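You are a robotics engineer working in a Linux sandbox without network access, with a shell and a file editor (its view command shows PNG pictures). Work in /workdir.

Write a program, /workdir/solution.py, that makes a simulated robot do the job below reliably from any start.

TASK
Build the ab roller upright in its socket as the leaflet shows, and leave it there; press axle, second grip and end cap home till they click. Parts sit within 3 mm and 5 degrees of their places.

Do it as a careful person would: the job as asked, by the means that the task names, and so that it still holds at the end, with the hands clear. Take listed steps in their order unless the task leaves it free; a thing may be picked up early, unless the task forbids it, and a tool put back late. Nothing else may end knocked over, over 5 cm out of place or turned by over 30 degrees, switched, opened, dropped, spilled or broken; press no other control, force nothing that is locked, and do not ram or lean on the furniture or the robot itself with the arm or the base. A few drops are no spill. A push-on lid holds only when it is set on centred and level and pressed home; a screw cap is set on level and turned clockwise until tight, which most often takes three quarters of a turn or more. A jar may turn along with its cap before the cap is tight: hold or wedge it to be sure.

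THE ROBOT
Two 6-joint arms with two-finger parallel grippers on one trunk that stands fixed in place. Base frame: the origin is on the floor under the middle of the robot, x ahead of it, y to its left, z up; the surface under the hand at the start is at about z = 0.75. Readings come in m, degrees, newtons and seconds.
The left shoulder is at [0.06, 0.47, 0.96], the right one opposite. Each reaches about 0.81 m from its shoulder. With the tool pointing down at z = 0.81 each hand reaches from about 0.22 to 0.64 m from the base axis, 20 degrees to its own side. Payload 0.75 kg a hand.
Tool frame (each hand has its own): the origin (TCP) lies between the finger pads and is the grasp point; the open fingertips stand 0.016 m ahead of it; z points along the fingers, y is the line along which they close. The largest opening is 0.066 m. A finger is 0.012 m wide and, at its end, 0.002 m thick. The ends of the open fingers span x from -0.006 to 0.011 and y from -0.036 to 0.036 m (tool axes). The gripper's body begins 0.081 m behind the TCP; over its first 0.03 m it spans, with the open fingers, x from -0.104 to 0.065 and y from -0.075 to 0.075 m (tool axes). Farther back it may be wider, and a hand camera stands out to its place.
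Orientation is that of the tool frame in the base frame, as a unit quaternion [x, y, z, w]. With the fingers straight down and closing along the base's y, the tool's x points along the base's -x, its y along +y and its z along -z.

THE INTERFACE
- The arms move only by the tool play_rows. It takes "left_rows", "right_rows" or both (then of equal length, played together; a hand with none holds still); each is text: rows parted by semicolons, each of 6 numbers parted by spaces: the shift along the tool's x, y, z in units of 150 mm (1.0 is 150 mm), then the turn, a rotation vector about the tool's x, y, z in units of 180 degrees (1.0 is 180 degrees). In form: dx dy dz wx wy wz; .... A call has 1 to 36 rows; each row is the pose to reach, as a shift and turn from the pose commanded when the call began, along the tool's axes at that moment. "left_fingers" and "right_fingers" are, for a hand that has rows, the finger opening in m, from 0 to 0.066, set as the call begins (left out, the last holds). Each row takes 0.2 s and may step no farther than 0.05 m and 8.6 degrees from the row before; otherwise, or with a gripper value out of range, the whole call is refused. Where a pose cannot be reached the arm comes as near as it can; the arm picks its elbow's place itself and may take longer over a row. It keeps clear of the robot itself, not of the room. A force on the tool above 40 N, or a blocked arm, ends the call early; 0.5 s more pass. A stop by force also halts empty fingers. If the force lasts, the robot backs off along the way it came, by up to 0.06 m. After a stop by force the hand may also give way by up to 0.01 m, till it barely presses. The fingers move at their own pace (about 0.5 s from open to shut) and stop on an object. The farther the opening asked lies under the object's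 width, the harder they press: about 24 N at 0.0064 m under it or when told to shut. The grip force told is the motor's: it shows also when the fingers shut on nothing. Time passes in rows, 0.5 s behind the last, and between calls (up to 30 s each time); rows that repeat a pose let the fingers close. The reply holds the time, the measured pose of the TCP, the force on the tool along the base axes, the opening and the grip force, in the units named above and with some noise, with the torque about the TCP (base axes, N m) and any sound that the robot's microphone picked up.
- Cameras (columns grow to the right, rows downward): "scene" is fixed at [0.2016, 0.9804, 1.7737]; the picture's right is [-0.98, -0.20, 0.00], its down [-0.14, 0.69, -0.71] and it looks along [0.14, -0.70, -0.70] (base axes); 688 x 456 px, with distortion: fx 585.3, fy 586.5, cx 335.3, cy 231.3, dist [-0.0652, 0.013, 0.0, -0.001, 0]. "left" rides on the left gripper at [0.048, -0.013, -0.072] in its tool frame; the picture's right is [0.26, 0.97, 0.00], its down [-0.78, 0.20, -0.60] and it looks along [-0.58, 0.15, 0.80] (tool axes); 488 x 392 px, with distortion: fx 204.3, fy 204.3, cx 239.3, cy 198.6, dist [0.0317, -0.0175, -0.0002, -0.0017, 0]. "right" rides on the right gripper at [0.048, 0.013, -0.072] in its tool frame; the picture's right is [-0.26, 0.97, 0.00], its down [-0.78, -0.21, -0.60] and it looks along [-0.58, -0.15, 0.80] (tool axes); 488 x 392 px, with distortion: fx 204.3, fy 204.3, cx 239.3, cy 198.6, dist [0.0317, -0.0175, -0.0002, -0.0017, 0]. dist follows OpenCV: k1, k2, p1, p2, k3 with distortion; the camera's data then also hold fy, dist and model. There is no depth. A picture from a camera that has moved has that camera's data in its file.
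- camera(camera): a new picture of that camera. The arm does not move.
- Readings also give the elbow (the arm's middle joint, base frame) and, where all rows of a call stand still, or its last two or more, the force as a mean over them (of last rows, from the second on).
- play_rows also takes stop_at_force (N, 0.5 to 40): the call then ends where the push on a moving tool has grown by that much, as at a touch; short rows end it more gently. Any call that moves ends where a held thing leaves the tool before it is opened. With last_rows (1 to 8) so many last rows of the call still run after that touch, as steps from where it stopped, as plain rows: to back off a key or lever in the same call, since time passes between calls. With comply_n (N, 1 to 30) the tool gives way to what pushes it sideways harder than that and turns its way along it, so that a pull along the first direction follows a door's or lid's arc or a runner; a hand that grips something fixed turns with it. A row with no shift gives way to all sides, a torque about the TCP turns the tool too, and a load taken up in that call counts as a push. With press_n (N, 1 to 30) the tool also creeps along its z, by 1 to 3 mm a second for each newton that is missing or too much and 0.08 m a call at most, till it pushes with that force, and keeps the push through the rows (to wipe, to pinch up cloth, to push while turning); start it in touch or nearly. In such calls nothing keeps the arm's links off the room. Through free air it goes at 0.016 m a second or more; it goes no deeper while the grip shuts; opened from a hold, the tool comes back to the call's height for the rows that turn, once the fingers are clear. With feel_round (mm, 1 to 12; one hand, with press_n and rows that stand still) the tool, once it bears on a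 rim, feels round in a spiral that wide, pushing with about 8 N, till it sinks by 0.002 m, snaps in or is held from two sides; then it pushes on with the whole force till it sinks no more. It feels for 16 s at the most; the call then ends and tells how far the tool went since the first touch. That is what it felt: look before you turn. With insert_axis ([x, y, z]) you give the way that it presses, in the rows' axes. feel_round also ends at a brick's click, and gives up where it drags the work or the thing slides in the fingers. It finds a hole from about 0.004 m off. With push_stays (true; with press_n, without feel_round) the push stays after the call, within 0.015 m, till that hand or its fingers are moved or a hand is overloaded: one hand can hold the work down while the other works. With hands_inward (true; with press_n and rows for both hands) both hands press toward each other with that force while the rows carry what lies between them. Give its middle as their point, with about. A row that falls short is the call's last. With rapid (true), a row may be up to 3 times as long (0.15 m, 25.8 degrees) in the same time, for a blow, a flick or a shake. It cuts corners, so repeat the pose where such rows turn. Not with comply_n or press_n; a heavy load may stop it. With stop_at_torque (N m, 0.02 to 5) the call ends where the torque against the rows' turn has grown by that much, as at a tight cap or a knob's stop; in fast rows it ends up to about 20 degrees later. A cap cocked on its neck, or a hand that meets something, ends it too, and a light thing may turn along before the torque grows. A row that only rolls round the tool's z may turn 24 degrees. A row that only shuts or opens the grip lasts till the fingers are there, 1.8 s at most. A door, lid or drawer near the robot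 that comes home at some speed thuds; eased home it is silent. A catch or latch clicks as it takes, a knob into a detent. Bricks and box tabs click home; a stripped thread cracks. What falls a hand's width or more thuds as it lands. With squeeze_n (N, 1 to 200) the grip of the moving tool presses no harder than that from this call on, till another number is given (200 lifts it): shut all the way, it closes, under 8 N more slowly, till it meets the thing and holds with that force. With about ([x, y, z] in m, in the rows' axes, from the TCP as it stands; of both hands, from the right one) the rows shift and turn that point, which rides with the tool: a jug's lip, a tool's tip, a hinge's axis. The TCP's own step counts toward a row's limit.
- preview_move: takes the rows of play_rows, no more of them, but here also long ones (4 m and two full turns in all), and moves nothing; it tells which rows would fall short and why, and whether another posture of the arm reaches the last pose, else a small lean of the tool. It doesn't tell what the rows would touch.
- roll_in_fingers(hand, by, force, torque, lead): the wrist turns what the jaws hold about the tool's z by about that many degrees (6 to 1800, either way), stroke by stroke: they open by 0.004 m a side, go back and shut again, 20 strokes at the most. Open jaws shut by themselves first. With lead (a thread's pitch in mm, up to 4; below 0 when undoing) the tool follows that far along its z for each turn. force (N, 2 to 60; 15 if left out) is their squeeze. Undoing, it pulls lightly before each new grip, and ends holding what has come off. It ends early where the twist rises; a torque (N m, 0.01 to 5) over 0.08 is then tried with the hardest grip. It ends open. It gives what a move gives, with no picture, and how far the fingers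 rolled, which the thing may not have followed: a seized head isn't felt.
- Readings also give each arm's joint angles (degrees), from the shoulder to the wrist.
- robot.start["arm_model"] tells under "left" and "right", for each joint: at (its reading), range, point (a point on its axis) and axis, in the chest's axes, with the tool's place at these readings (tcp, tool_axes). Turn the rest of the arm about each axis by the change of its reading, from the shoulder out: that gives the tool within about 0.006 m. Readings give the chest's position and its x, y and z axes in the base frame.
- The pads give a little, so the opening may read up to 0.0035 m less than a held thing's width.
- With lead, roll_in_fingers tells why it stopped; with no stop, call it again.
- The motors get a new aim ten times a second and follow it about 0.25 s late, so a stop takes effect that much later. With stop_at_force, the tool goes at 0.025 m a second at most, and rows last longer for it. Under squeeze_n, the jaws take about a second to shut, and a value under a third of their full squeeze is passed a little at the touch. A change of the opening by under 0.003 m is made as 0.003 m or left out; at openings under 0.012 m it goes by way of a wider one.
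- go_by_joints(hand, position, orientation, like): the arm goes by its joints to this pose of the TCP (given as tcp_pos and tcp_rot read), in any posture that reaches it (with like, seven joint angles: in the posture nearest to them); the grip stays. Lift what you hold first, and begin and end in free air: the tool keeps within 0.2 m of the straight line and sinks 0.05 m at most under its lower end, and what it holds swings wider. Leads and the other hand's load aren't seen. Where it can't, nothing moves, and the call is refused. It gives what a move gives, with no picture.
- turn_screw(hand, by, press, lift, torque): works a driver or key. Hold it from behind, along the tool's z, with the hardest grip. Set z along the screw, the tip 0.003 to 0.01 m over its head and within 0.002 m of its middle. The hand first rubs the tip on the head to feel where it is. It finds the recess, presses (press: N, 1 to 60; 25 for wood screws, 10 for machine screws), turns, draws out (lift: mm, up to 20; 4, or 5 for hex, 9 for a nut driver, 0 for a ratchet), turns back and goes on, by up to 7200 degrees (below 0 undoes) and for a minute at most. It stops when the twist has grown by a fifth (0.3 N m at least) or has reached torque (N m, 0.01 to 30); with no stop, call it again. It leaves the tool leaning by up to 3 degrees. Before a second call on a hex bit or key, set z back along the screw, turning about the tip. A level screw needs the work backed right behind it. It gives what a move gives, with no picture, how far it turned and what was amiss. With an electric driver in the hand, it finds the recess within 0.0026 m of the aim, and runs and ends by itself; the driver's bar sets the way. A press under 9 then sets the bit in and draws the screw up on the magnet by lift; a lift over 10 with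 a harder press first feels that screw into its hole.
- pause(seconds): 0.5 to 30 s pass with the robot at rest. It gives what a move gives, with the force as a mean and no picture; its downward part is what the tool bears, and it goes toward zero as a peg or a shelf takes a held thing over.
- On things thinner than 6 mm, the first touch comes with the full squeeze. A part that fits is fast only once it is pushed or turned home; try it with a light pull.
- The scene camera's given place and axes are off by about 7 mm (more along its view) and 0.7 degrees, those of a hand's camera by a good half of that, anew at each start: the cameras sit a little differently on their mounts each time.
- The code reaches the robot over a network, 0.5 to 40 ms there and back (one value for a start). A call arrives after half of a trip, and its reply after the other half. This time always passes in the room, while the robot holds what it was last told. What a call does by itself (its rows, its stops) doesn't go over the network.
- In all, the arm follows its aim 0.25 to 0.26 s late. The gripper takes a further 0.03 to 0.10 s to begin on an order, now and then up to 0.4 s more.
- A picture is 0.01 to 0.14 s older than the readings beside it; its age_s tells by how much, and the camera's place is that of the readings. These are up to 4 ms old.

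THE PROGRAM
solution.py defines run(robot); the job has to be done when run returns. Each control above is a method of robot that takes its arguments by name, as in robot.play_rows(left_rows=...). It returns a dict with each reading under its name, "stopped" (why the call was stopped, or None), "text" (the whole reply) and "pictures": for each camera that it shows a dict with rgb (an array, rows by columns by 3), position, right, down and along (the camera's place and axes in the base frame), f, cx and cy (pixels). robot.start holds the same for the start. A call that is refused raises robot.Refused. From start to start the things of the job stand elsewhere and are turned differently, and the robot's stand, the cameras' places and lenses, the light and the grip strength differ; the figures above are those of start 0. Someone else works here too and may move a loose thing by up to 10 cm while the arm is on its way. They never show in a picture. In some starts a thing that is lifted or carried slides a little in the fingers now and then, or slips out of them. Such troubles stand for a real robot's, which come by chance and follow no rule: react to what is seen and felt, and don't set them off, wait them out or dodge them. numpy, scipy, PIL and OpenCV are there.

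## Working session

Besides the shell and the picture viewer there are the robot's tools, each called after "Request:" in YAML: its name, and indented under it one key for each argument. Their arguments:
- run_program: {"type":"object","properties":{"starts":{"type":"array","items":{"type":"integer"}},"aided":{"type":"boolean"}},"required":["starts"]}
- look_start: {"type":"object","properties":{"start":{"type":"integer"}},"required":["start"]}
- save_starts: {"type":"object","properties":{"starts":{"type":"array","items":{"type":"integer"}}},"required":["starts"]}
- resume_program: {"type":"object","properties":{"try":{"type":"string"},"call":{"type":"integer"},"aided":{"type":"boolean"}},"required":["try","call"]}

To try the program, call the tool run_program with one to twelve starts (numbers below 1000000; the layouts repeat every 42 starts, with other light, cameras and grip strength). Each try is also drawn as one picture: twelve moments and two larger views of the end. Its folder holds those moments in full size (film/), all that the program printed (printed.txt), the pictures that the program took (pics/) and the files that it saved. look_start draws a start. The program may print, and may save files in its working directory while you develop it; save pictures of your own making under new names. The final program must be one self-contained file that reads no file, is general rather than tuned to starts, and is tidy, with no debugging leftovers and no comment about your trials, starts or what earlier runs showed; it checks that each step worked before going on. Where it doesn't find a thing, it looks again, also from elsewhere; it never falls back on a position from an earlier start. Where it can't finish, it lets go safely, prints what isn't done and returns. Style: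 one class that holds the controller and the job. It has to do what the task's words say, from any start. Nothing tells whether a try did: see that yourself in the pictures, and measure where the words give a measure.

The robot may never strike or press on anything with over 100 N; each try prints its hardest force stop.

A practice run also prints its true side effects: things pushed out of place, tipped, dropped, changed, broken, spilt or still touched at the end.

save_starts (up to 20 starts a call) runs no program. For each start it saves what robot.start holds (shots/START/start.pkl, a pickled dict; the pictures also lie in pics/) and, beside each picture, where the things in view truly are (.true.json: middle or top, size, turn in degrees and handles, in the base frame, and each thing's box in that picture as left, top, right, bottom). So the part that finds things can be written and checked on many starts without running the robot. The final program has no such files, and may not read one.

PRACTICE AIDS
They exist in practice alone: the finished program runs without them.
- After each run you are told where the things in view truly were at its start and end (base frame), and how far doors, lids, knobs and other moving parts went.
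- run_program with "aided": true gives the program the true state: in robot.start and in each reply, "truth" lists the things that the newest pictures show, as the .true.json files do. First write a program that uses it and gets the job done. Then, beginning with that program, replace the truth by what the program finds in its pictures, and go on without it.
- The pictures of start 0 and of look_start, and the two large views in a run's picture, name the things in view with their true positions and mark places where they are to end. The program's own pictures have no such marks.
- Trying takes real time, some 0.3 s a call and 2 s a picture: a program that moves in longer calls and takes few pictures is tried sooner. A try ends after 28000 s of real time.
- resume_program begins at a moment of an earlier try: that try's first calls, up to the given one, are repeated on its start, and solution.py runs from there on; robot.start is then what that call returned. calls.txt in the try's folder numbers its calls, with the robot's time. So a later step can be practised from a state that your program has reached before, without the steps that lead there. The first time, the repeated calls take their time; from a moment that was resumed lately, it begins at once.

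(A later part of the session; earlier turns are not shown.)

View /workdir/v/sc6.png

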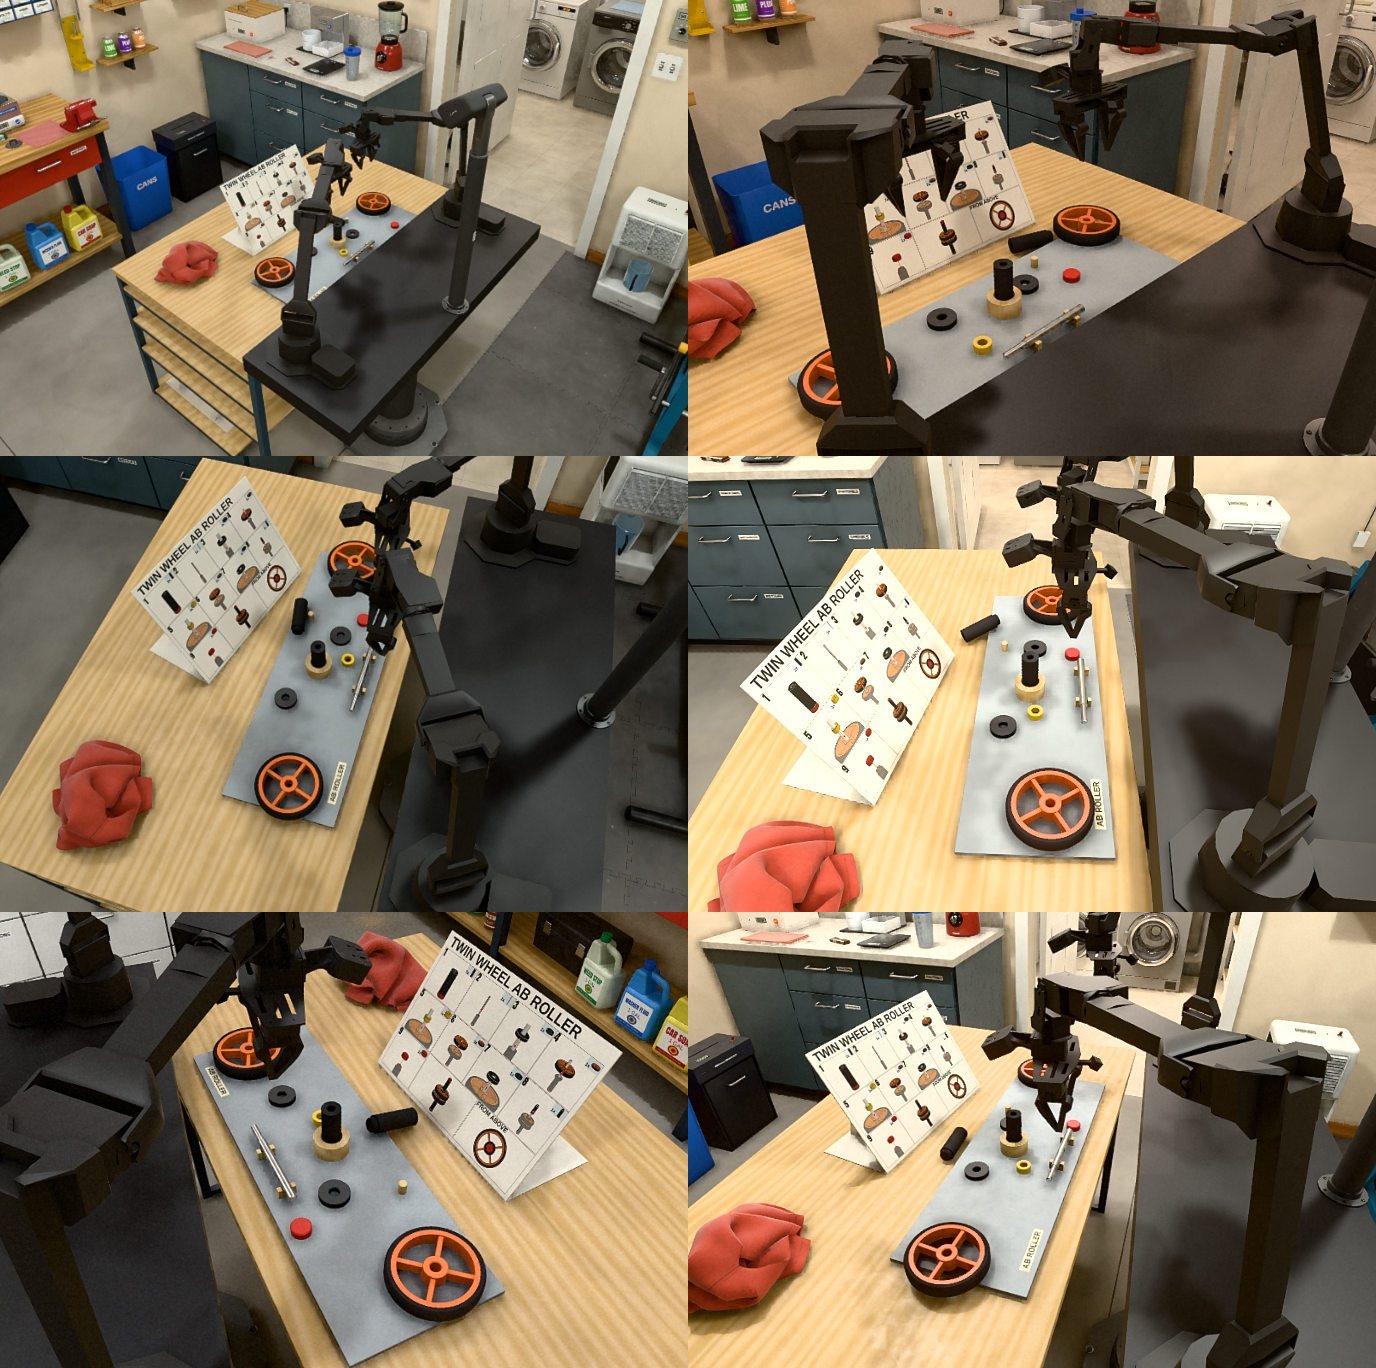

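View /workdir/v/sc12.png

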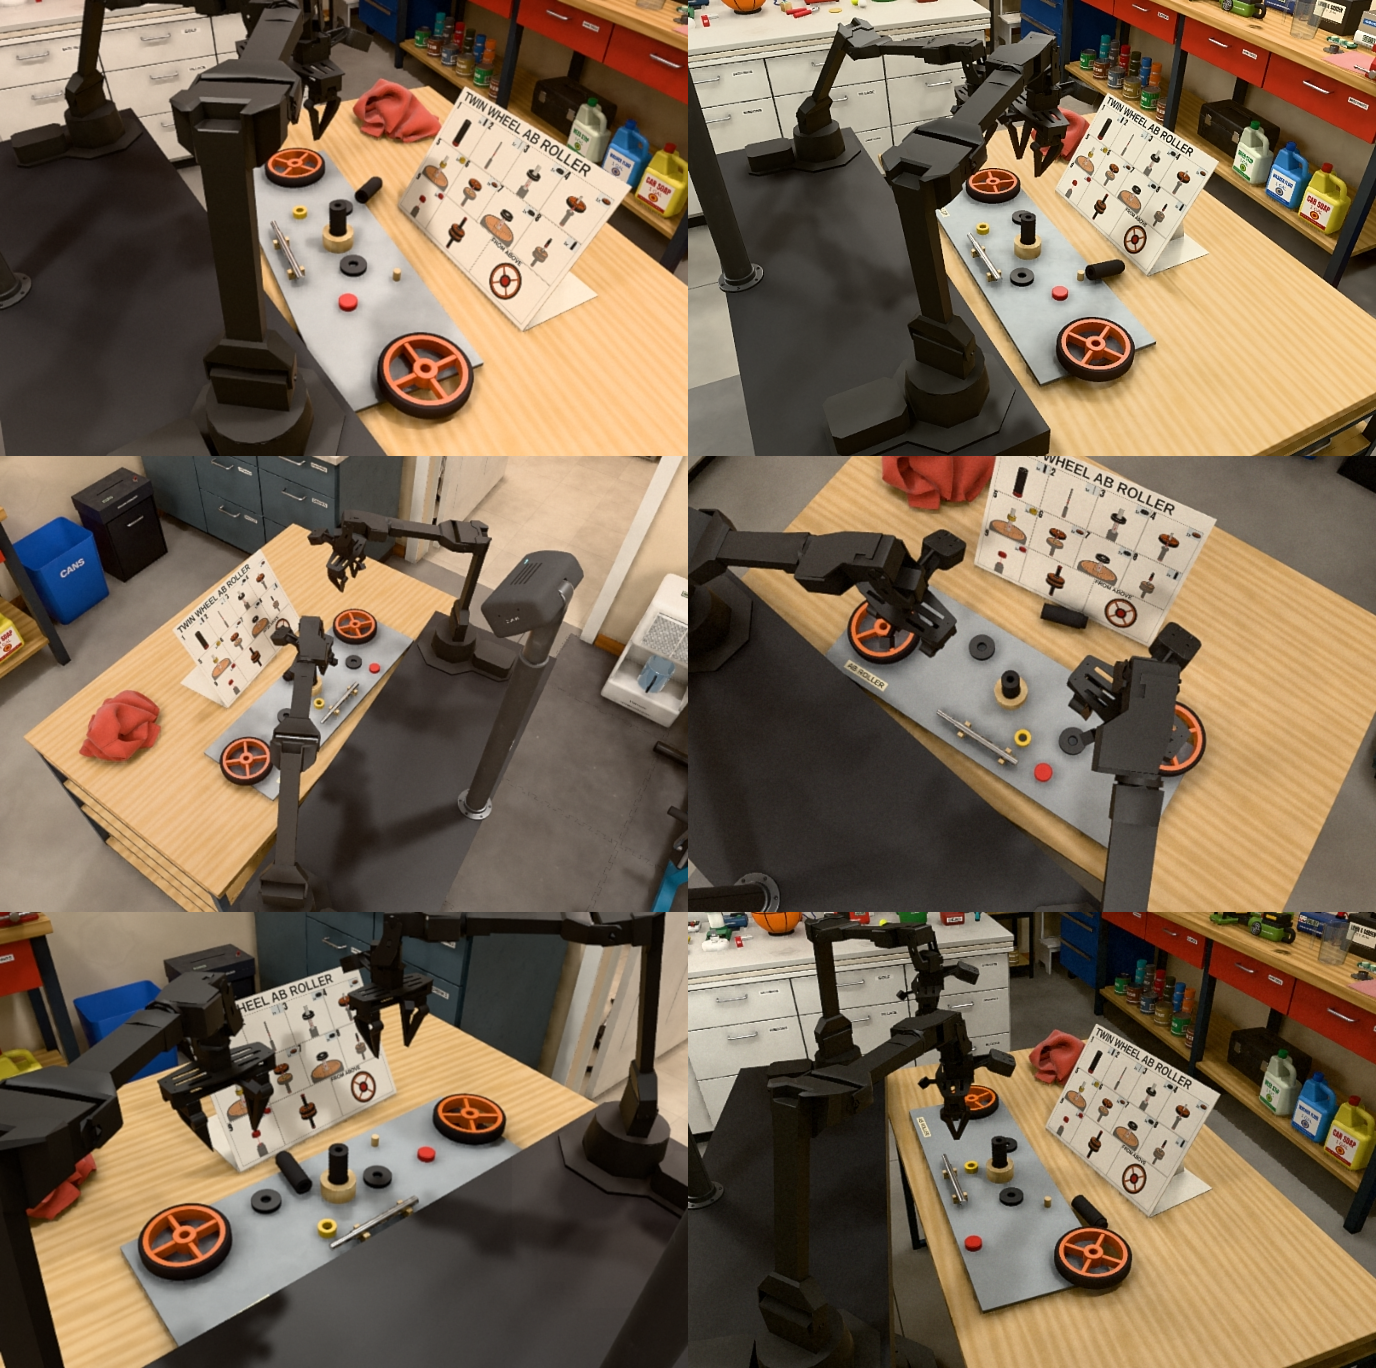

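```bash
cd /workdir; cat > tr.py <<'E'
import json, numpy as np
def truth(i):
    out={}
    for c in ['scene','left','right']:
        for t in json.load(open(f'/workdir/shots/{i}/pics/000_{c}.true.json'))['things']:
            out[(t['name'],tuple(t['centre']))]=t
    return list(out.values())
E
python3 -c "
from tr import *
np.set_printoptions(precision=3,suppress=True)
names=set()
for i in range(40):
    T=truth(i)
    names|={t['name'] for t in T}
    b=[t for t in T if 'board' in t['name']][0]
    a=np.radians(b['yaw']+90); R=np.array([[np.cos(a),np.sin(a)],[-np.sin(a),np.cos(a)]])
    s=f'{i} B({b[\"centre\"][0]:.2f},{b[\"centre\"][1]:.2f},{b[\"yaw\"]+90:.0f}) '
    for t in sorted(T,key=lambda t:t['name']):
        if t is b: continue
        p=R@(np.array(t['centre'][:2])-b['centre'][:2])*1000
        n={'bare roller grip':'G','capped roller grip':'S','grip end cap':'C','hand guard':'h','roller axle':'A','roller wheel':'W','wheel spacer':'s','ab roller leaflet':'L'}.get(t['name'],t['name'])
        if n=='S': continue
        s+=f'{n}({p[0]:.0f},{p[1]:.0f}'
        if n in 'GA': s+=f',z{t[\"centre\"][2]*1000:.0f},y{(t[\"yaw\"]-b[\"yaw\"]-90+180)%360-180:.0f},t{t[\"tilt\"]}'
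        elif t['tilt']: s+=f' TILT{t[\"tilt\"]}'
        s+=') '
    print(s)
print(names)
print({(t['name'],tuple(t['size'])) for i in range(40) for t in truth(i)})
"
```

```text
0 B(0.44,-0.03,-10) G(144,-41,z775,y79,t104) C(-81,-186) h(71,105) h(-24,-114) A(-90,5,z780,y-180,t90) W(24,348) W(51,-337) s(-38,6) 
1 B(0.44,0.07,1) G(107,-33,z778,y-134,t90) C(44,-186) h(70,89) h(-5,-105) A(-91,6,z780,y-180,t90) W(73,267) W(94,-325) s(-30,-20) 
2 B(0.42,0.07,12) G(100,-95,z778,y37,t90) C(-65,-157) h(41,200) h(-28,-78) A(-91,5,z780,y-180,t90) W(66,344) W(87,-355) s(-29,13) 
3 B(0.39,0.01,13) L(341,-3) G(211,44,z766,y154,t90) C(-21,-111) h(65,-199) h(-18,-183) A(-90,4,z780,y-180,t90) W(-13,303) W(39,-361) s(58,94) 
4 B(0.42,-0.08,-9) G(174,-98,z766,y152,t90) C(-95,-166) h(79,129) h(13,-123) A(-91,5,z780,y-180,t90) W(31,280) W(82,-351) s(17,56) 
5 B(0.40,-0.17,-9) L(312,-14) G(130,106,z778,y-23,t90) C(-84,-124) h(69,105) h(-5,-105) A(-91,5,z780,y-180,t90) W(-35,330) W(34,-324) s(-27,115) 
6 B(0.34,-0.07,0) L(332,44) G(125,-102,z778,y-83,t90) C(-85,-242) h(69,106) h(13,-86) A(-91,5,z780,y-180,t90) W(83,289) W(72,-303) s(-38,34) 
7 B(0.34,0.07,2) L(325,-73) G(158,-201,z766,y-17,t90) C(3,-162) h(70,106) h(46,-76) A(-91,5,z780,y-180,t90) W(40,307) W(112,-329) s(-37,99) 
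8 B(0.42,0.01,-2) L(308,-111) G(112,-124,z778,y-168,t90) C(-47,-170) h(69,105) h(-4,-105) A(-91,5,z780,y-180,t90) W(-11,312) W(25,-339) s(-43,-40) 
9 B(0.39,0.07,5) L(339,59) G(146,-209,z775,y-59,t80) C(-75,-122) h(70,104) h(12,-139) A(-91,6,z780,y-180,t90) W(-22,289) W(-29,-311) s(8,67) 
10 B(0.40,-0.04,8) G(145,5,z776,y-89,t79) C(-98,-140) h(-9,163) h(-21,-100) A(-90,4,z780,y-180,t90) W(-23,309) W(47,-303) s(32,70) 
11 B(0.44,-0.07,-4) G(162,29,z766,y-178,t90) C(-91,-128) h(71,104) h(59,-87) A(-91,6,z780,y-180,t90) W(26,345) W(51,-353) s(-23,63) 
12 B(0.37,-0.13,-11) L(314,-117) G(157,144,z773,y130,t99) C(-27,-166) h(69,105) h(21,-80) A(-91,5,z780,y-180,t90) W(23,297) W(25,-359) s(-23,122) 
13 B(0.39,-0.10,-3) L(322,30) G(147,-147,z775,y98,t103) C(17,-169) h(65,127) h(-36,-86) A(-91,4,z780,y-180,t90) W(54,292) W(0,-345) s(-46,120) 
14 B(0.37,-0.16,-5) L(299,4) G(102,-21,z778,y-180,t90) C(-96,-179) h(15,133) h(-27,-161) A(-91,6,z780,y-180,t90) W(6,324) W(56,-290) s(-38,40) 
15 B(0.35,-0.08,8) G(223,-2,z766,y16,t90) C(-78,-137) h(71,105) h(6,-153) A(-90,6,z780,y-180,t90) W(-5,295) W(108,-304) s(-43,-69) 
16 B(0.33,-0.06,0) L(289,-90) G(101,45,z778,y82,t90) C(-3,-197) h(70,121) h(4,-79) A(-91,5,z780,y-180,t90) W(64,278) W(24,-343) s(-48,73) 
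17 B(0.41,0.03,8) G(158,-202,z766,y9,t90) C(-102,-204) h(70,104) h(18,-90) A(-91,5,z780,y-180,t90) W(41,327) W(106,-327) s(-39,42) 
18 B(0.43,-0.06,-9) G(148,-28,z775,y-56,t80) C(-114,-225) h(80,-20) h(17,-128) A(-91,4,z780,y-180,t90) W(33,152) W(77,-325) s(-9,-55) 
19 B(0.34,-0.03,7) L(322,10) G(120,-13,z778,y86,t90) C(-38,-226) h(61,131) h(-92,178) A(-91,6,z780,y-180,t90) W(-30,337) W(106,-325) s(-31,18) 
20 B(0.42,0.03,5) G(128,-0,z778,y-98,t90) C(73,-169) h(74,85) h(25,-103) A(-91,5,z780,y-180,t90) W(-43,247) W(83,-304) s(3,66) 
21 B(0.45,0.03,8) G(201,-115,z766,y-148,t90) C(-114,-188) h(80,64) h(-21,-119) A(-90,5,z780,y-180,t90) W(45,338) W(3,-278) s(-22,87) 
22 B(0.39,-0.02,3) G(154,51,z779,y-90,t91) C(40,-143) h(-37,138) h(-31,-129) A(-91,5,z780,y-180,t90) W(12,286) W(56,-304) s(-31,35) 
23 B(0.31,0.09,10) L(326,-59) G(195,13,z766,y-163,t90) C(-95,-150) h(69,106) h(-21,-78) A(-91,5,z780,y-180,t90) W(10,284) W(-3,-351) s(6,57) 
24 B(0.39,0.08,13) L(325,-77) G(113,-65,z778,y6,t90) C(-84,-200) h(-9,130) h(-4,-105) A(-90,4,z780,y-180,t90) W(27,281) W(54,-310) s(-47,33) 
25 B(0.41,0.08,13) G(126,-53,z778,y-120,t90) C(-74,-138) h(64,95) h(-74,217) A(-91,5,z780,y-180,t90) W(62,264) W(69,-327) s(-25,90) 
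26 B(0.40,-0.02,7) L(295,1) G(166,-43,z766,y-23,t90) C(-89,-237) h(72,126) h(29,-125) A(-90,4,z780,y-180,t90) W(15,342) W(50,-266) s(-12,-63) Traceback (most recent call last):
  File "<string>", line 18, in <module>
    elif t['tilt']: s+=f' TILT{t["tilt"]}'
         ~^^^^^^^^
KeyError: 'tilt'
```

```bash
cd /workdir; python3 -c "
from tr import *
np.set_printoptions(precision=3,suppress=True)
names=set()
for i in range(27,40):
    T=truth(i)
    names|={t['name'] for t in T}
    b=[t for t in T if 'board' in t['name']][0]
    a=np.radians(b['yaw']+90); R=np.array([[np.cos(a),np.sin(a)],[-np.sin(a),np.cos(a)]])
    s=f'{i} B({b[\"centre\"][0]:.2f},{b[\"centre\"][1]:.2f},{b[\"yaw\"]+90:.0f}) '
    for t in sorted(T,key=lambda t:t['name']):
        if t is b: continue
        p=R@(np.array(t['centre'][:2])-b['centre'][:2])*1000
        n={'bare roller grip':'G','capped roller grip':'S','grip end cap':'C','hand guard':'h','roller axle':'A','roller wheel':'W','wheel spacer':'s','ab roller leaflet':'L'}.get(t['name'],t['name'])
        if n=='S': continue
        s+=f'{n}({p[0]:.0f},{p[1]:.0f}'
        if n in 'GA': s+=f',z{t[\"centre\"][2]*1000:.0f},y{(t[\"yaw\"]-b[\"yaw\"]-90+180)%360-180:.0f},t{t[\"tilt\"]}'
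        elif t.get('tilt',1): s+=f' TILT{t}'
        s+=') '
    print(s)
print(names)
print({(t['name'],tuple(t['size'])) for i in range(40) for t in truth(i)})
print({tuple(t['foot_top_z']) for i in range(40) for t in truth(i) if 'board' in t['name']})
import pickle
for i in range(0,40,3):
    d=pickle.load(open(f'shots/{i}/start.pkl','rb'))
    print(i,d['left_tcp_pos'],d['right_tcp_pos'],[(c,p['f'],p['cx'],p['cy'],list(p['dist'][:2].round(3).tolist())) for c,p in d['pictures'].items()], d['pictures']['left']['rgb'].shape)
"
```

```text
27 B(0.33,0.10,13) L(344,-8) G(117,-78,z778,y-72,t90) C(-94,-187) h(69,105) h(38,-93) red gym shorts(387,465 TILT{'name': 'red gym shorts', 'centre': [0.597, 0.642, 0.782], 'corners': [[0.478, 0.674, 0.786], [0.592, 0.507, 0.752], [0.728, 0.622, 0.758], [0.602, 0.769, 0.755]], 'top_z': 0.863, 'own_corners': [[0.553, 0.64, 0.751], [0.592, 0.522, 0.751], [0.696, 0.545, 0.756], [0.689, 0.676, 0.752]], 'lies_open': 0.18, 'neck': [0.642, 0.576, 0.751]}) A(-91,5,z780,y-180,t90) W(78,274) W(93,-343) s(-49,6) 
28 B(0.34,-0.02,-9) L(328,-1) G(124,-101,z778,y-88,t90) C(-85,-145) h(-78,220) h(8,-84) A(-91,5,z780,y-180,t90) W(66,333) W(75,-268) s(-50,103) 
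29 B(0.41,-0.10,-6) G(93,-83,z778,y10,t90) C(-106,-196) h(66,61) h(13,-129) A(-91,5,z780,y-180,t90) W(80,294) W(46,-299) s(-2,93) 
30 B(0.36,0.05,6) L(323,32) G(152,146,z773,y40,t100) C(-59,-222) h(70,104) h(40,-150) A(-91,6,z780,y-180,t90) W(25,274) W(-13,-356) s(-5,66) 
31 B(0.43,0.05,11) G(181,-65,z767,y-142,t90) C(-70,-127) h(71,104) h(70,-74) A(-91,5,z780,y-180,t90) W(36,308) W(84,-308) s(-44,-14) 
32 B(0.41,-0.02,-9) G(108,-85,z778,y20,t90) C(-96,-224) h(-26,150) h(-69,-134) A(-91,5,z780,y-180,t90) W(-15,325) W(59,-296) s(10,56) 
33 B(0.35,-0.04,-1) L(321,60) G(99,28,z778,y172,t90) C(-91,-239) h(70,104) h(55,-98) A(-91,4,z780,y-180,t90) W(-4,298) W(79,-271) s(-32,114) 
34 B(0.36,0.10,2) L(338,54) G(144,-100,z776,y86,t105) C(-43,-92) h(69,80) h(47,-147) A(-91,4,z780,y-180,t90) W(53,346) W(101,-330) s(-35,84) 
35 B(0.44,-0.06,-4) G(155,154,z774,y-119,t81) C(35,-212) h(69,136) h(50,-121) A(-92,5,z780,y-180,t90) W(50,313) W(31,-350) s(-41,117) 
36 B(0.34,-0.19,-14) G(184,-177,z766,y-2,t90) C(-89,-138) h(-100,169) h(48,-117) A(-91,5,z780,y-180,t90) W(38,312) W(94,-328) s(45,89) 
37 B(0.41,-0.07,1) G(102,-68,z778,y-14,t90) C(-85,-154) h(-107,180) h(-1,-136) A(-91,5,z780,y-180,t90) W(77,302) W(69,-322) s(-39,119) 
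38 B(0.38,-0.04,3) L(333,63) G(140,-177,z777,y-116,t78) C(60,-177) h(70,106) h(-31,-80) A(-91,5,z780,y-180,t90) W(-37,283) W(4,-369) s(-45,112) 
39 B(0.32,0.09,11) L(313,-11) G(145,41,z775,y58,t102) C(-89,-168) h(69,106) h(27,-80) A(-92,6,z780,y-180,t90) W(14,302) W(24,-320) s(-18,127) 
{'grip end cap', 'capped roller grip', 'roller axle', 'hand guard', 'roller wheel', 'ab roller board', 'red gym shorts', 'bare roller grip', 'wheel spacer', 'ab roller leaflet'}Traceback (most recent call last):
  File "<string>", line 22, in <module>
    print({(t['name'],tuple(t['size'])) for i in range(40) for t in truth(i)})
                            ~^^^^^^^^
KeyError: 'size'
```

```bash
cd /workdir; cat > base.py <<'E'
import numpy as np, pickle, time
from scipy.spatial.transform import Rotation as Rot

DOWN = np.diag([-1.0, 1.0, -1.0])
def rz(d): return Rot.from_euler('z', d, degrees=True).as_matrix()
def ry(d): return Rot.from_euler('y', d, degrees=True).as_matrix()
def rx(d): return Rot.from_euler('x', d, degrees=True).as_matrix()

class Dev:
    def __init__(s, robot):
        s.r = robot; s.last = robot.start; s.log = [('start', {}, robot.start, None)]
        s.cmd = {h: s.pose(h) for h in ('left', 'right')}
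    def pose(s, h):
        return np.array(s.last[h + '_tcp_pos']), Rot.from_quat(s.last[h + '_tcp_rot']).as_matrix()
    def call(s, name, **kw):
        t = time.time()
        r = getattr(s.r, name)(**kw)
        if 'left_tcp_pos' in r: s.last = r
        s.log.append((name, kw, r, dict(s.cmd)))
        s.dt = time.time() - t
        return r
    def move(s, h, p, R=None, v=0.03, w=7.0, hold=0, fingers=None, **kw):
        p = np.array(p, float)
        p0, R0 = s.cmd[h]
        R = R0 if R is None else R
        rv = Rot.from_matrix(R0.T @ R).as_rotvec()
        n = int(max(1, np.ceil(np.linalg.norm(p - p0) / v), np.ceil(np.degrees(np.linalg.norm(rv)) / w)))
        path = [(p0 + (p - p0) * k / n, R0 @ Rot.from_rotvec(rv * k / n).as_matrix()) for k in range(1, n + 1)] + [(p, R)] * hold
        return s.play(h, path, fingers, **kw)
    def play(s, h, path, fingers=None, **kw):
        for i in range(0, len(path), 36):
            p0, R0 = s.cmd[h]
            rows = ';'.join(' '.join('%.6f' % x for x in np.r_[R0.T @ (q - p0) / 0.15, Rot.from_matrix(R0.T @ Q).as_rotvec() / np.pi]) for q, Q in path[i:i + 36])
            a = {h + '_rows': rows}
            if fingers is not None: a[h + '_fingers'] = fingers
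            s.cmd[h] = path[i:i + 36][-1]
            r = s.call('play_rows', **a, **kw)
            if r['stopped']: print('STOPPED', r['stopped']); break
        return r
    def show(s, h, tag=''):
        p, R = s.pose(h); c, C = s.cmd[h]
        print(tag, 't%.1f' % s.last['t'], 'p', (p * 1000).round(1), 'err', ((p - c) * 1000).round(1), 'rot', np.degrees(Rot.from_matrix(R @ C.T).as_rotvec()).round(2), 'F', s.last[h + '_ft_force'], 'o', s.last[h + '_opening'], s.last[h + '_finger_force'], 'q', s.last[h + '_joint angles'])
    def cam(s, c): return s.call('camera', camera=c)['pictures'][c]
    def save(s): pickle.dump(s.log, open('log.pkl', 'wb'))
E
cat base.py > solution.py; cat >> solution.py <<'E'

def run(robot):
    d = Dev(robot)
    try:
        T = {}
        for t in robot.start['truth']: T.setdefault(t['name'], []).append(t)
        print(robot.start['truth'])
        h = 'right'
        r = d.move('left', [0.33, 0.35, 1.05], DOWN, hold=2)
        print(r['text'], r.keys(), d.dt, r['pictures'].keys())
        r = d.call('camera', camera='scene'); print(r['text'], r.keys(), d.dt)
        ax = np.array(T['roller axle'][0]['centre']); g = np.array(T['bare roller grip'][0]['centre']); S = np.array(T['capped roller grip'][0]['centre'])
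        # leaflet
        for y in (0.0, -0.15):
            d.move(h, [0.58, y, 1.0], DOWN @ ry(-25), hold=2); d.show(h); d.cam(h)
        d.move(h, [0.45, -0.1, 1.0], DOWN, hold=2); d.show(h); d.cam(h)
        d.move(h, S + [0, 0, 0.08], DOWN, hold=2); d.show(h); d.cam(h)
        d.move(h, ax + [0, 0, 0.15], DOWN, hold=2); d.show(h); d.cam(h)
        for y in (0.08, 0, -0.08):
            d.move(h, ax + [y*0.17, y, 0.045], DOWN, hold=2); d.show(h); d.cam(h)
        for n, k in (('grip end cap', 0), ('hand guard', 1), ('roller wheel', 1)):
            c = np.array(sorted(T[n], key=lambda t: t['centre'][1])[0]['centre'])
            d.move(h, c + [0, 0, 0.05], DOWN, hold=2); d.show(h); d.cam(h)
        d.move(h, [0.45, -0.2, 0.95], DOWN, hold=2); d.show(h); d.cam(h)
        d.move(h, g + [-0.03, -0.06, 0.05], rz(60) @ DOWN, hold=2); d.show(h); d.cam(h)
        d.cam('scene')
        d.move(h, [0.45, -0.2, 0.95], DOWN, hold=2); d.show(h)
    finally:
        d.save()
E
```

```text
(no output)
```

Request:
run_program:
  starts: [0]
  aided: true

```text
start 0: the program ran to its end; ended at 32 s after 30 calls; force stops 0; side effects: none; picture: runs/004_start0/film.png
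truly, at the start (base frame, m): hand guard middle [0.529, 0.064, 0.768], turned -100.0 degrees; roller wheel middle [0.525, 0.312, 0.776], turned 61.0 degrees; wheel spacer middle [0.405, -0.015, 0.77], turned 20.0 degrees; roller wheel middle [0.433, -0.368, 0.776], turned -169.0 degrees; hand guard middle [0.398, -0.135, 0.768], turned -122.0 degrees; roller axle middle [0.353, -0.006, 0.78], turned 170.0 degrees; bare roller grip middle [0.576, -0.092, 0.775], turned 69.0 degrees; grip end cap middle [0.329, -0.196, 0.769], turned 61.0 degrees; capped roller grip middle [0.461, -0.031, 0.812], turned -100.0 degrees; ab roller board middle [0.441, -0.027, 0.773], turned -100.0 degrees
truly, at the end (base frame, m): hand guard middle [0.529, 0.064, 0.768], turned -100.0 degrees; roller wheel middle [0.525, 0.312, 0.776], turned 61.0 degrees; wheel spacer middle [0.405, -0.015, 0.77], turned 20.0 degrees; roller wheel middle [0.433, -0.368, 0.776], turned -169.0 degrees; hand guard middle [0.398, -0.135, 0.768], turned -122.0 degrees; roller axle middle [0.353, -0.006, 0.78], turned 170.0 degrees; bare roller grip middle [0.576, -0.092, 0.775], turned 69.0 degrees; grip end cap middle [0.329, -0.196, 0.769], turned 61.0 degrees; capped roller grip middle [0.461, -0.031, 0.812], turned -100.0 degrees; ab roller board middle [0.441, -0.027, 0.773], turned -100.0 degrees
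ening', 'right_finger_force', 'right_joint angles', 'right_elbow', "left joints allow a turn about the tool's z of", 'chest position', 'chest axes', 'truth', 'pictures']) 1.2406418323516846 dict_keys([])
taken dict_keys(['stopped', 'text', 'taken', 'truth', 'pictures']) 0.6905672550201416
 t4.7 p [ 469.4  -64.1 1033.9] err [-110.6  -64.1   33.9] rot [-0.22 10.75 -0.05] F [-4.6, -4.8, -0.9] o 0.0661 0.0 q [48.4, 50.3, 0.0, 15.8, -11.0, 104.3, 44.7]
 t6.8 p [ 472.7 -216.6 1025.2] err [-107.3  -66.6   25.2] rot [-0.62 11.56 -0.37] F [8.4, 6.5, 2.7] o 0.0661 0.1 q [34.9, 17.5, 0.0, 74.1, -8.4, 77.9, 36.1]
 t8.7 p [ 344.  -166.5 1050.9] err [-106.   -66.5   50.9] rot [-0.69 11.02  0.23] F [-1.1, -0.2, -2.2] o 0.0661 0.1 q [43.5, 17.0, 0.0, 69.6, 7.2, 101.8, 44.1]
 t10.7 p [335.  -98.5 951.3] err [-126.   -67.5   59.3] rot [ 0.   10.21  0.23] F [-0.2, 0.0, 2.4] o 0.0661 0.1 q [50.1, 26.9, 0.0, 73.2, 7.8, 86.5, 48.9]
 t12.5 p [236.8 -70.9 998.2] err [-116.2  -64.9   68.2] rot [-0.8  10.55  0.23] F [4.2, 8.8, 0.2] o 0.0661 0.0 q [62.1, 19.5, 0.0, 75.8, 8.8, 90.3, 61.4]
 t14.5 p [230.5   2.6 901. ] err [-136.1  -71.4   76. ] rot [-0.69 10.33  0.11] F [-3.0, -8.4, -0.4] o 0.0661 0.1 q [66.5, 36.3, 0.0, 66.9, 9.3, 81.6, 64.6]
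 t16.0 p [217.3 -73.3 893.9] err [-135.7  -67.3   68.9] rot [-1.26 10.55  0.  ] F [3.4, 9.7, -0.9] o 0.0661 0.0 q [64.2, 23.0, 0.0, 91.2, 9.5, 71.9, 60.7]
 t17.6 p [ 203.3 -153.   900.7] err [-136.1  -67.    75.7] rot [-0.92 10.55  0.11] F [4.3, 7.4, -1.4] o 0.0661 0.0 q [60.6, 9.3, 0.0, 110.6, 9.6, 66.5, 56.2]
 t19.4 p [ 190.6 -261.9  900.8] err [-138.4  -65.9   81.8] rot [-0.23 10.67  0.  ] F [3.1, 4.6, -1.1] o 0.0661 0.1 q [51.2, -7.5, 0.0, 131.6, 9.2, 63.2, 46.5]
 t21.2 p [ 256.1 -203.   888.5] err [-141.9  -68.    70.5] rot [ 0.11 10.33  0.  ] F [-4.5, -4.0, -1.1] o 0.0661 0.1 q [49.0, 8.3, 0.0, 114.7, 8.8, 64.1, 44.6]
 t23.7 p [ 296.8 -432.2  888.2] err [-136.2  -64.2   62.2] rot [ 0.69 10.67  0.  ] F [6.9, 1.4, -2.1] o 0.0661 0.1 q [7.4, -4.5, 0.0, 131.3, 2.2, 63.8, 6.2]
 t26.1 p [ 332.4 -269.2 1008.4] err [-117.6  -69.2   58.4] rot [ 0.11 10.55  0.23] F [-5.0, -3.9, -2.2] o 0.0661 0.0 q [33.0, 2.6, 0.0, 97.4, 5.8, 88.8, 32.3]
 t28.9 p [ 402.9 -220.6  869.6] err [-143.1  -68.6   44.6] rot [-0.25 10.99 -0.22] F [-5.4, -3.5, 1.6] o 0.0661 0.0 q [33.3, 26.7, 0.0, 90.1, 6.1, 72.6, -28.8]
 t31.7 p [ 334.6 -265.8 1003.5] err [-115.4  -65.8   53.5] rot [-0.23 10.91  0.23] F [5.7, 4.2, -1.3] o 0.0661 0.1 q [33.3, 3.8, 0.0, 97.0, 5.8, 88.6, 32.3]
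```

```bash
cd /workdir; ls runs/004_start0 runs/004_start0/*/; cat runs/004_start0/calls.txt | cut -c1-200 | head; python3 -c "
import pickle
L=pickle.load(open('runs/004_start0/log.pkl','rb'))
print(L[1][2]['text']); print(L[3][2]['text']); print(L[3][2].keys()); print(L[4][2]['text'])
print(L[1][2]['truth'][0])
"
```

```text
runs/004_start0:
calls.txt
film
film.png
log.pkl
pics
printed.txt
solution.py

runs/004_start0/film/:
00_0s.png
01_3s.png
02_3s.png
03_9s.png
04_14s.png
05_14s.png
06_21s.png
07_21s.png
08_29s.png
09_29s.png
10_29s.png
11_32s.png

runs/004_start0/pics/:
000_left.json
000_left.png
000_right.json
000_right.png
000_scene.json
000_scene.png
002_scene.json
002_scene.png
004_right.json
004_right.png
006_right.json
006_right.png
009_right.json
009_right.png
011_right.json
011_right.png
013_right.json
013_right.png
016_right.json
016_right.png
018_right.json
018_right.png
020_right.json
020_right.png
022_right.json
022_right.png
025_right.json
025_right.png
027_right.json
027_right.png
029_right.json
029_right.png
032_right.json
032_right.png
033_scene.json
033_scene.png
1 2.5 s play_rows
2 2.6 s camera
3 4.7 s play_rows
4 4.8 s camera
5 6.8 s play_rows
6 6.8 s camera
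7 8.7 s play_rows
8 8.8 s camera
9 10.7 s play_rows
10 10.7 s camera
t: 2.5
left_tcp_pos: [0.3308, 0.3485, 1.0498]
left_tcp_rot: [0.0, 1.0, -0.002, -0.005]
left_ft_force: [6.1, -3.4, 2.5]
left_mean force: [5.51, -2.59, 2.7]
left_torque: [0.12, 0.1, 0.0]
left_opening: 0.0661
left_finger_force: 0.0
left_joint angles: [23.9, -11.4, 0.0, 104.5, 0.4, 87.4, 23.8]
left_elbow: [0.0589, 0.4701, 1.2659]
right_tcp_pos: [0.3147, -0.1609, 1.0812]
right_tcp_rot: [-0.002, 1.0, -0.007, -0.004]
right_ft_force: [0.2, 1.1, 0.4]
right_mean force: [0.21, -0.17, -0.2]
right_torque: [0.09, 0.05, 0.01]
right_opening: 0.0661
right_finger_force: 0.1
right_joint angles: [50.5, 9.0, 0.0, 74.5, -0.1, 97.5, 50.3]
right_elbow: [0.1271, -0.388, 1.247]
left joints allow a turn about the tool's z of: [190.0, -150.0]
chest position: [-0.0002, -0.0001, 0.96]
chest axes: [[1.0, 0.0, 0.0], [0.0, 1.0, 0.0], [0.0, 0.0, 1.0]]
t: 4.7
left_tcp_pos: [0.3307, 0.3485, 1.0498]
left_tcp_rot: [0.0, 1.0, -0.002, -0.005]
left_ft_force: [6.4, -2.2, 2.7]
left_torque: [0.11, 0.1, -0.02]
left_opening: 0.0661
left_finger_force: 0.1
left_joint angles: [23.9, -11.4, 0.0, 104.5, 0.4, 87.4, 23.8]
left_elbow: [0.0589, 0.4701, 1.2659]
right_tcp_pos: [0.4694, -0.0641, 1.0339]
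right_tcp_rot: [0.0, 0.992, -0.002, 0.124]
right_ft_force: [-4.6, -4.8, -0.9]
right_torque: [0.17, -0.09, 0.02]
right_opening: 0.0661
right_finger_force: 0.0
right_joint angles: [48.4, 50.3, 0.0, 15.8, -11.0, 104.3, 44.7]
right_elbow: [0.2379, -0.269, 1.106]
right hand out of reach, approached as far as the arm can: row 7 (row 7: the arm is stretched; short by 0.016 m and 1.0 degrees)
right joints allow a turn about the tool's z of: [130.0, -220.0]
chest position: [-0.0002, -0.0001, 0.96]
chest axes: [[1.0, 0.0, 0.0], [0.0, 1.0, 0.0], [0.0, 0.0, 1.0]]
dict_keys(['stopped', 'text', 't', 'left_tcp_pos', 'left_tcp_rot', 'left_ft_force', 'left_torque', 'left_opening', 'left_finger_force', 'left_joint angles', 'left_elbow', 'right_tcp_pos', 'right_tcp_rot', 'right_ft_force', 'right_torque', 'right_opening', 'right_finger_force', 'right_joint angles', 'right_elbow', 'right hand out of reach, approached as far as the arm can', "right joints allow a turn about the tool's z of", 'chest position', 'chest axes', 'truth', 'pictures'])
taken
{'name': 'hand guard', 'centre': [0.529, 0.064, 0.768], 'size': [0.054, 0.054, 0.012], 'yaw': -100.0, 'tilt': 0, 'foot_top_z': [0.762, 0.774]}
```

View /workdir/runs/004_start0/film.png

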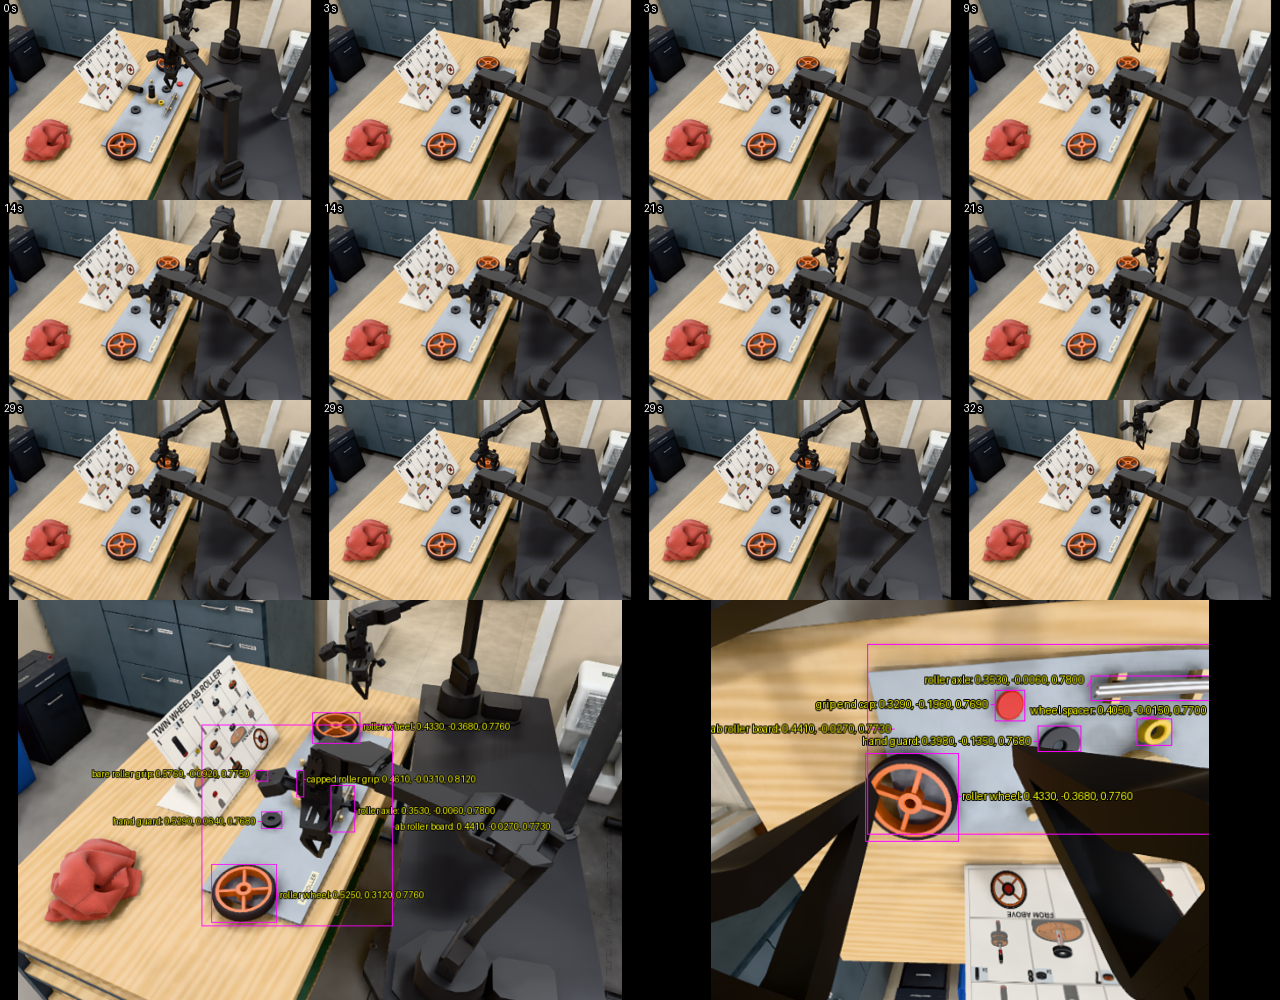

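```bash
cd /workdir; cat > kin.py <<'E'
import numpy as np
from scipy.spatial.transform import Rotation as Rot
def rz(d): return Rot.from_euler('z', d, degrees=True).as_matrix()
def ry(d): return Rot.from_euler('y', d, degrees=True).as_matrix()
def rx(d): return Rot.from_euler('x', d, degrees=True).as_matrix()
SH = {'left': np.array([0.06, 0.47, 0.96]), 'right': np.array([0.06, -0.47, 0.96])}
L1, L2, L3, BEND = 0.30585, 0.3, 0.1997, 11.22
def ik(h, p, R):
    w = np.asarray(p) - L3 * R[:, 2] - SH[h]
    d = np.linalg.norm(w)
    yaw = np.degrees(np.arctan2(w[1], w[0]))
    c = np.clip((d * d - L1 * L1 - L2 * L2) / (2 * L1 * L2), -1, 1)
    e = np.arccos(c)
    a = np.degrees(np.arctan2(np.hypot(w[0], w[1]), w[2]) - np.arctan2(L2 * np.sin(e), L1 + L2 * c))
    M = (rz(yaw) @ ry(a + np.degrees(e))).T @ R
    q6 = np.degrees(np.arccos(np.clip(M[2, 2], -1, 1)))
    q5 = np.degrees(np.arctan2(M[1, 2], M[0, 2])); q7 = np.degrees(np.arctan2(M[2, 1], -M[2, 0]))
    return np.array([yaw, a - BEND, np.degrees(e) + BEND, q5, q6, q7]), d
def fk(h, q):
    A = rz(q[0]); U = A @ ry(q[1] + BEND); F = A @ ry(q[1] + q[2]); R = F @ rz(q[3]) @ ry(q[4]) @ rz(q[5])
    return SH[h] + L1 * U[:, 2] + L2 * F[:, 2] + L3 * R[:, 2], R
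def tool(az, tilt, roll=0):
    """fingers lean by tilt from straight down toward azimuth az"""
    return rz(az) @ ry(180 - tilt) @ rz(roll)
def azim(h, p): return np.degrees(np.arctan2(p[1] - SH[h][1], p[0] - SH[h][0]))
E
python3 -c "
import pickle
from kin import *
np.set_printoptions(precision=2,suppress=True)
L=pickle.load(open('runs/004_start0/log.pkl','rb'))
for n,kw,r,c in L[:8]+L[-5:]:
  if 't' in r:
    for h in ('left','right'):
        print(h,ik(h,r[h+'_tcp_pos'],Rot.from_quat(r[h+'_tcp_rot']).as_matrix()),r[h+'_joint angles'])
"
cat kin.py base.py > solution.py; cat >> solution.py <<'E'

def run(robot):
    d = Dev(robot)
    try:
        T = {}
        for t in robot.start['truth']: T.setdefault(t['name'], []).append(t)
        h = 'right'
        def view(p, tilt, az=None, roll=0):
            p = np.array(p, float)
            R = tool(azim(h, p) if az is None else az, tilt, roll)
            q, dist = ik(h, p, R)
            if dist > 0.598: print('skip', p, dist); return
            r = d.move(h, p, R, hold=2); d.show(h, str(len(d.log))); d.cam(h)
            if 'out of reach' in r['text']: print(r['text']); raise Exception
        r = d.move('left', [0.25, 0.55, 1.05], DOWN, hold=2)
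        ax = np.array(T['roller axle'][0]['centre']); g = np.array(T['bare roller grip'][0]['centre']); S = np.array(T['capped roller grip'][0]['centre'])
        view([0.5, -0.15, 0.97], 30, 0)
        view([0.6, -0.15, 0.93], 35, 0)
        view([0.58, -0.04, 0.92], 45, 25)
        view([0.45, -0.1, 1.0], 10)
        view(S + [0, 0, 0.05], 10)
        view(S + [0.02, 0.02, 0.05], 45)
        view(ax + [0, 0, 0.15], 0, -10)
        for y in (0.06, 0, -0.08):
            view(ax + [y*0.17, y, 0.045], 15, 60, 70)
        for n, k in (('grip end cap', 0), ('hand guard', 1), ('roller wheel', 1)):
            c = np.array(sorted(T[n], key=lambda t: t['centre'][1])[0]['centre'])
            view(c + [0, 0, 0.04], 0, 0)
            view(c + [-0.01, -0.01, 0.045], 40)
        view([0.45, -0.2, 0.95], 0)
        view(g + [-0.01, -0.05, 0.05], 35)
        d.cam('scene')
        view([0.45, -0.2, 0.95], 0)
    finally:
        d.save()
E
```

```text
left (array([-51.96,  16.41,  70.32,   0.05,  94.25, -51.73]), np.float64(0.5270571970844133)) [52.0, 16.5, 0.0, 70.3, 0.0, 94.3, 51.7]
right (array([50.56,  8.96, 74.57,  0.  , 97.36, 50.33]), np.float64(0.5156113953883112)) [50.5, 9.0, 0.0, 74.5, 0.0, 97.5, 50.3]
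left (array([-23.87, -11.45, 104.58,  -0.44,  87.31, -23.84]), np.float64(0.4156807680054182)) [23.9, -11.4, 0.0, 104.5, 0.4, 87.4, 23.8]
right (array([50.59,  8.98, 74.55, -0.16, 97.39, 50.34]), np.float64(0.5156806667514653)) [50.5, 9.0, 0.0, 74.5, -0.1, 97.5, 50.3]
left (array([-23.88, -11.47, 104.6 ,  -0.44,  87.31, -23.85]), np.float64(0.4156151483056851)) [23.9, -11.4, 0.0, 104.5, 0.4, 87.4, 23.8]
right (array([ 48.47,  50.82,  14.75, -11.14, 104.77,  44.7 ]), np.float64(0.6055624093948118)) [48.4, 50.3, 0.0, 15.8, -11.0, 104.3, 44.7]
left (array([-23.89, -11.46, 104.59,  -0.44,  87.31, -23.87]), np.float64(0.4156442009047997)) [23.9, -11.4, 0.0, 104.5, 0.4, 87.4, 23.8]
right (array([34.94, 17.49, 74.19, -8.43, 77.76, 36.19]), np.float64(0.5166606115380853)) [34.9, 17.5, 0.0, 74.1, -8.4, 77.9, 36.1]
left (array([-23.89, -11.46, 104.59,  -0.44,  87.31, -23.87]), np.float64(0.4156442009047997)) [23.9, -11.4, 0.0, 104.5, 0.4, 87.4, 23.8]
right (array([ 43.52,  17.04,  69.61,   7.2 , 101.78,  44.24]), np.float64(0.5288872780083306)) [43.5, 17.0, 0.0, 69.6, 7.2, 101.8, 44.1]
left (array([-23.89, -11.46, 104.59,  -0.44,  87.31, -23.87]), np.float64(0.4156442009047997)) [23.9, -11.4, 0.0, 104.5, 0.4, 87.4, 23.8]
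right (array([ 33.29,  26.74,  90.12,   6.1 ,  72.58, -28.79]), np.float64(0.46785477782848905)) [33.3, 26.7, 0.0, 90.1, 6.1, 72.6, -28.8]
left (array([-23.89, -11.46, 104.59,  -0.44,  87.31, -23.87]), np.float64(0.4156442009047997)) [23.9, -11.4, 0.0, 104.5, 0.4, 87.4, 23.8]
right (array([33.28,  3.74, 97.  ,  5.75, 88.56, 32.44]), np.float64(0.44389605542734734)) [33.3, 3.8, 0.0, 97.0, 5.8, 88.6, 32.3]
```

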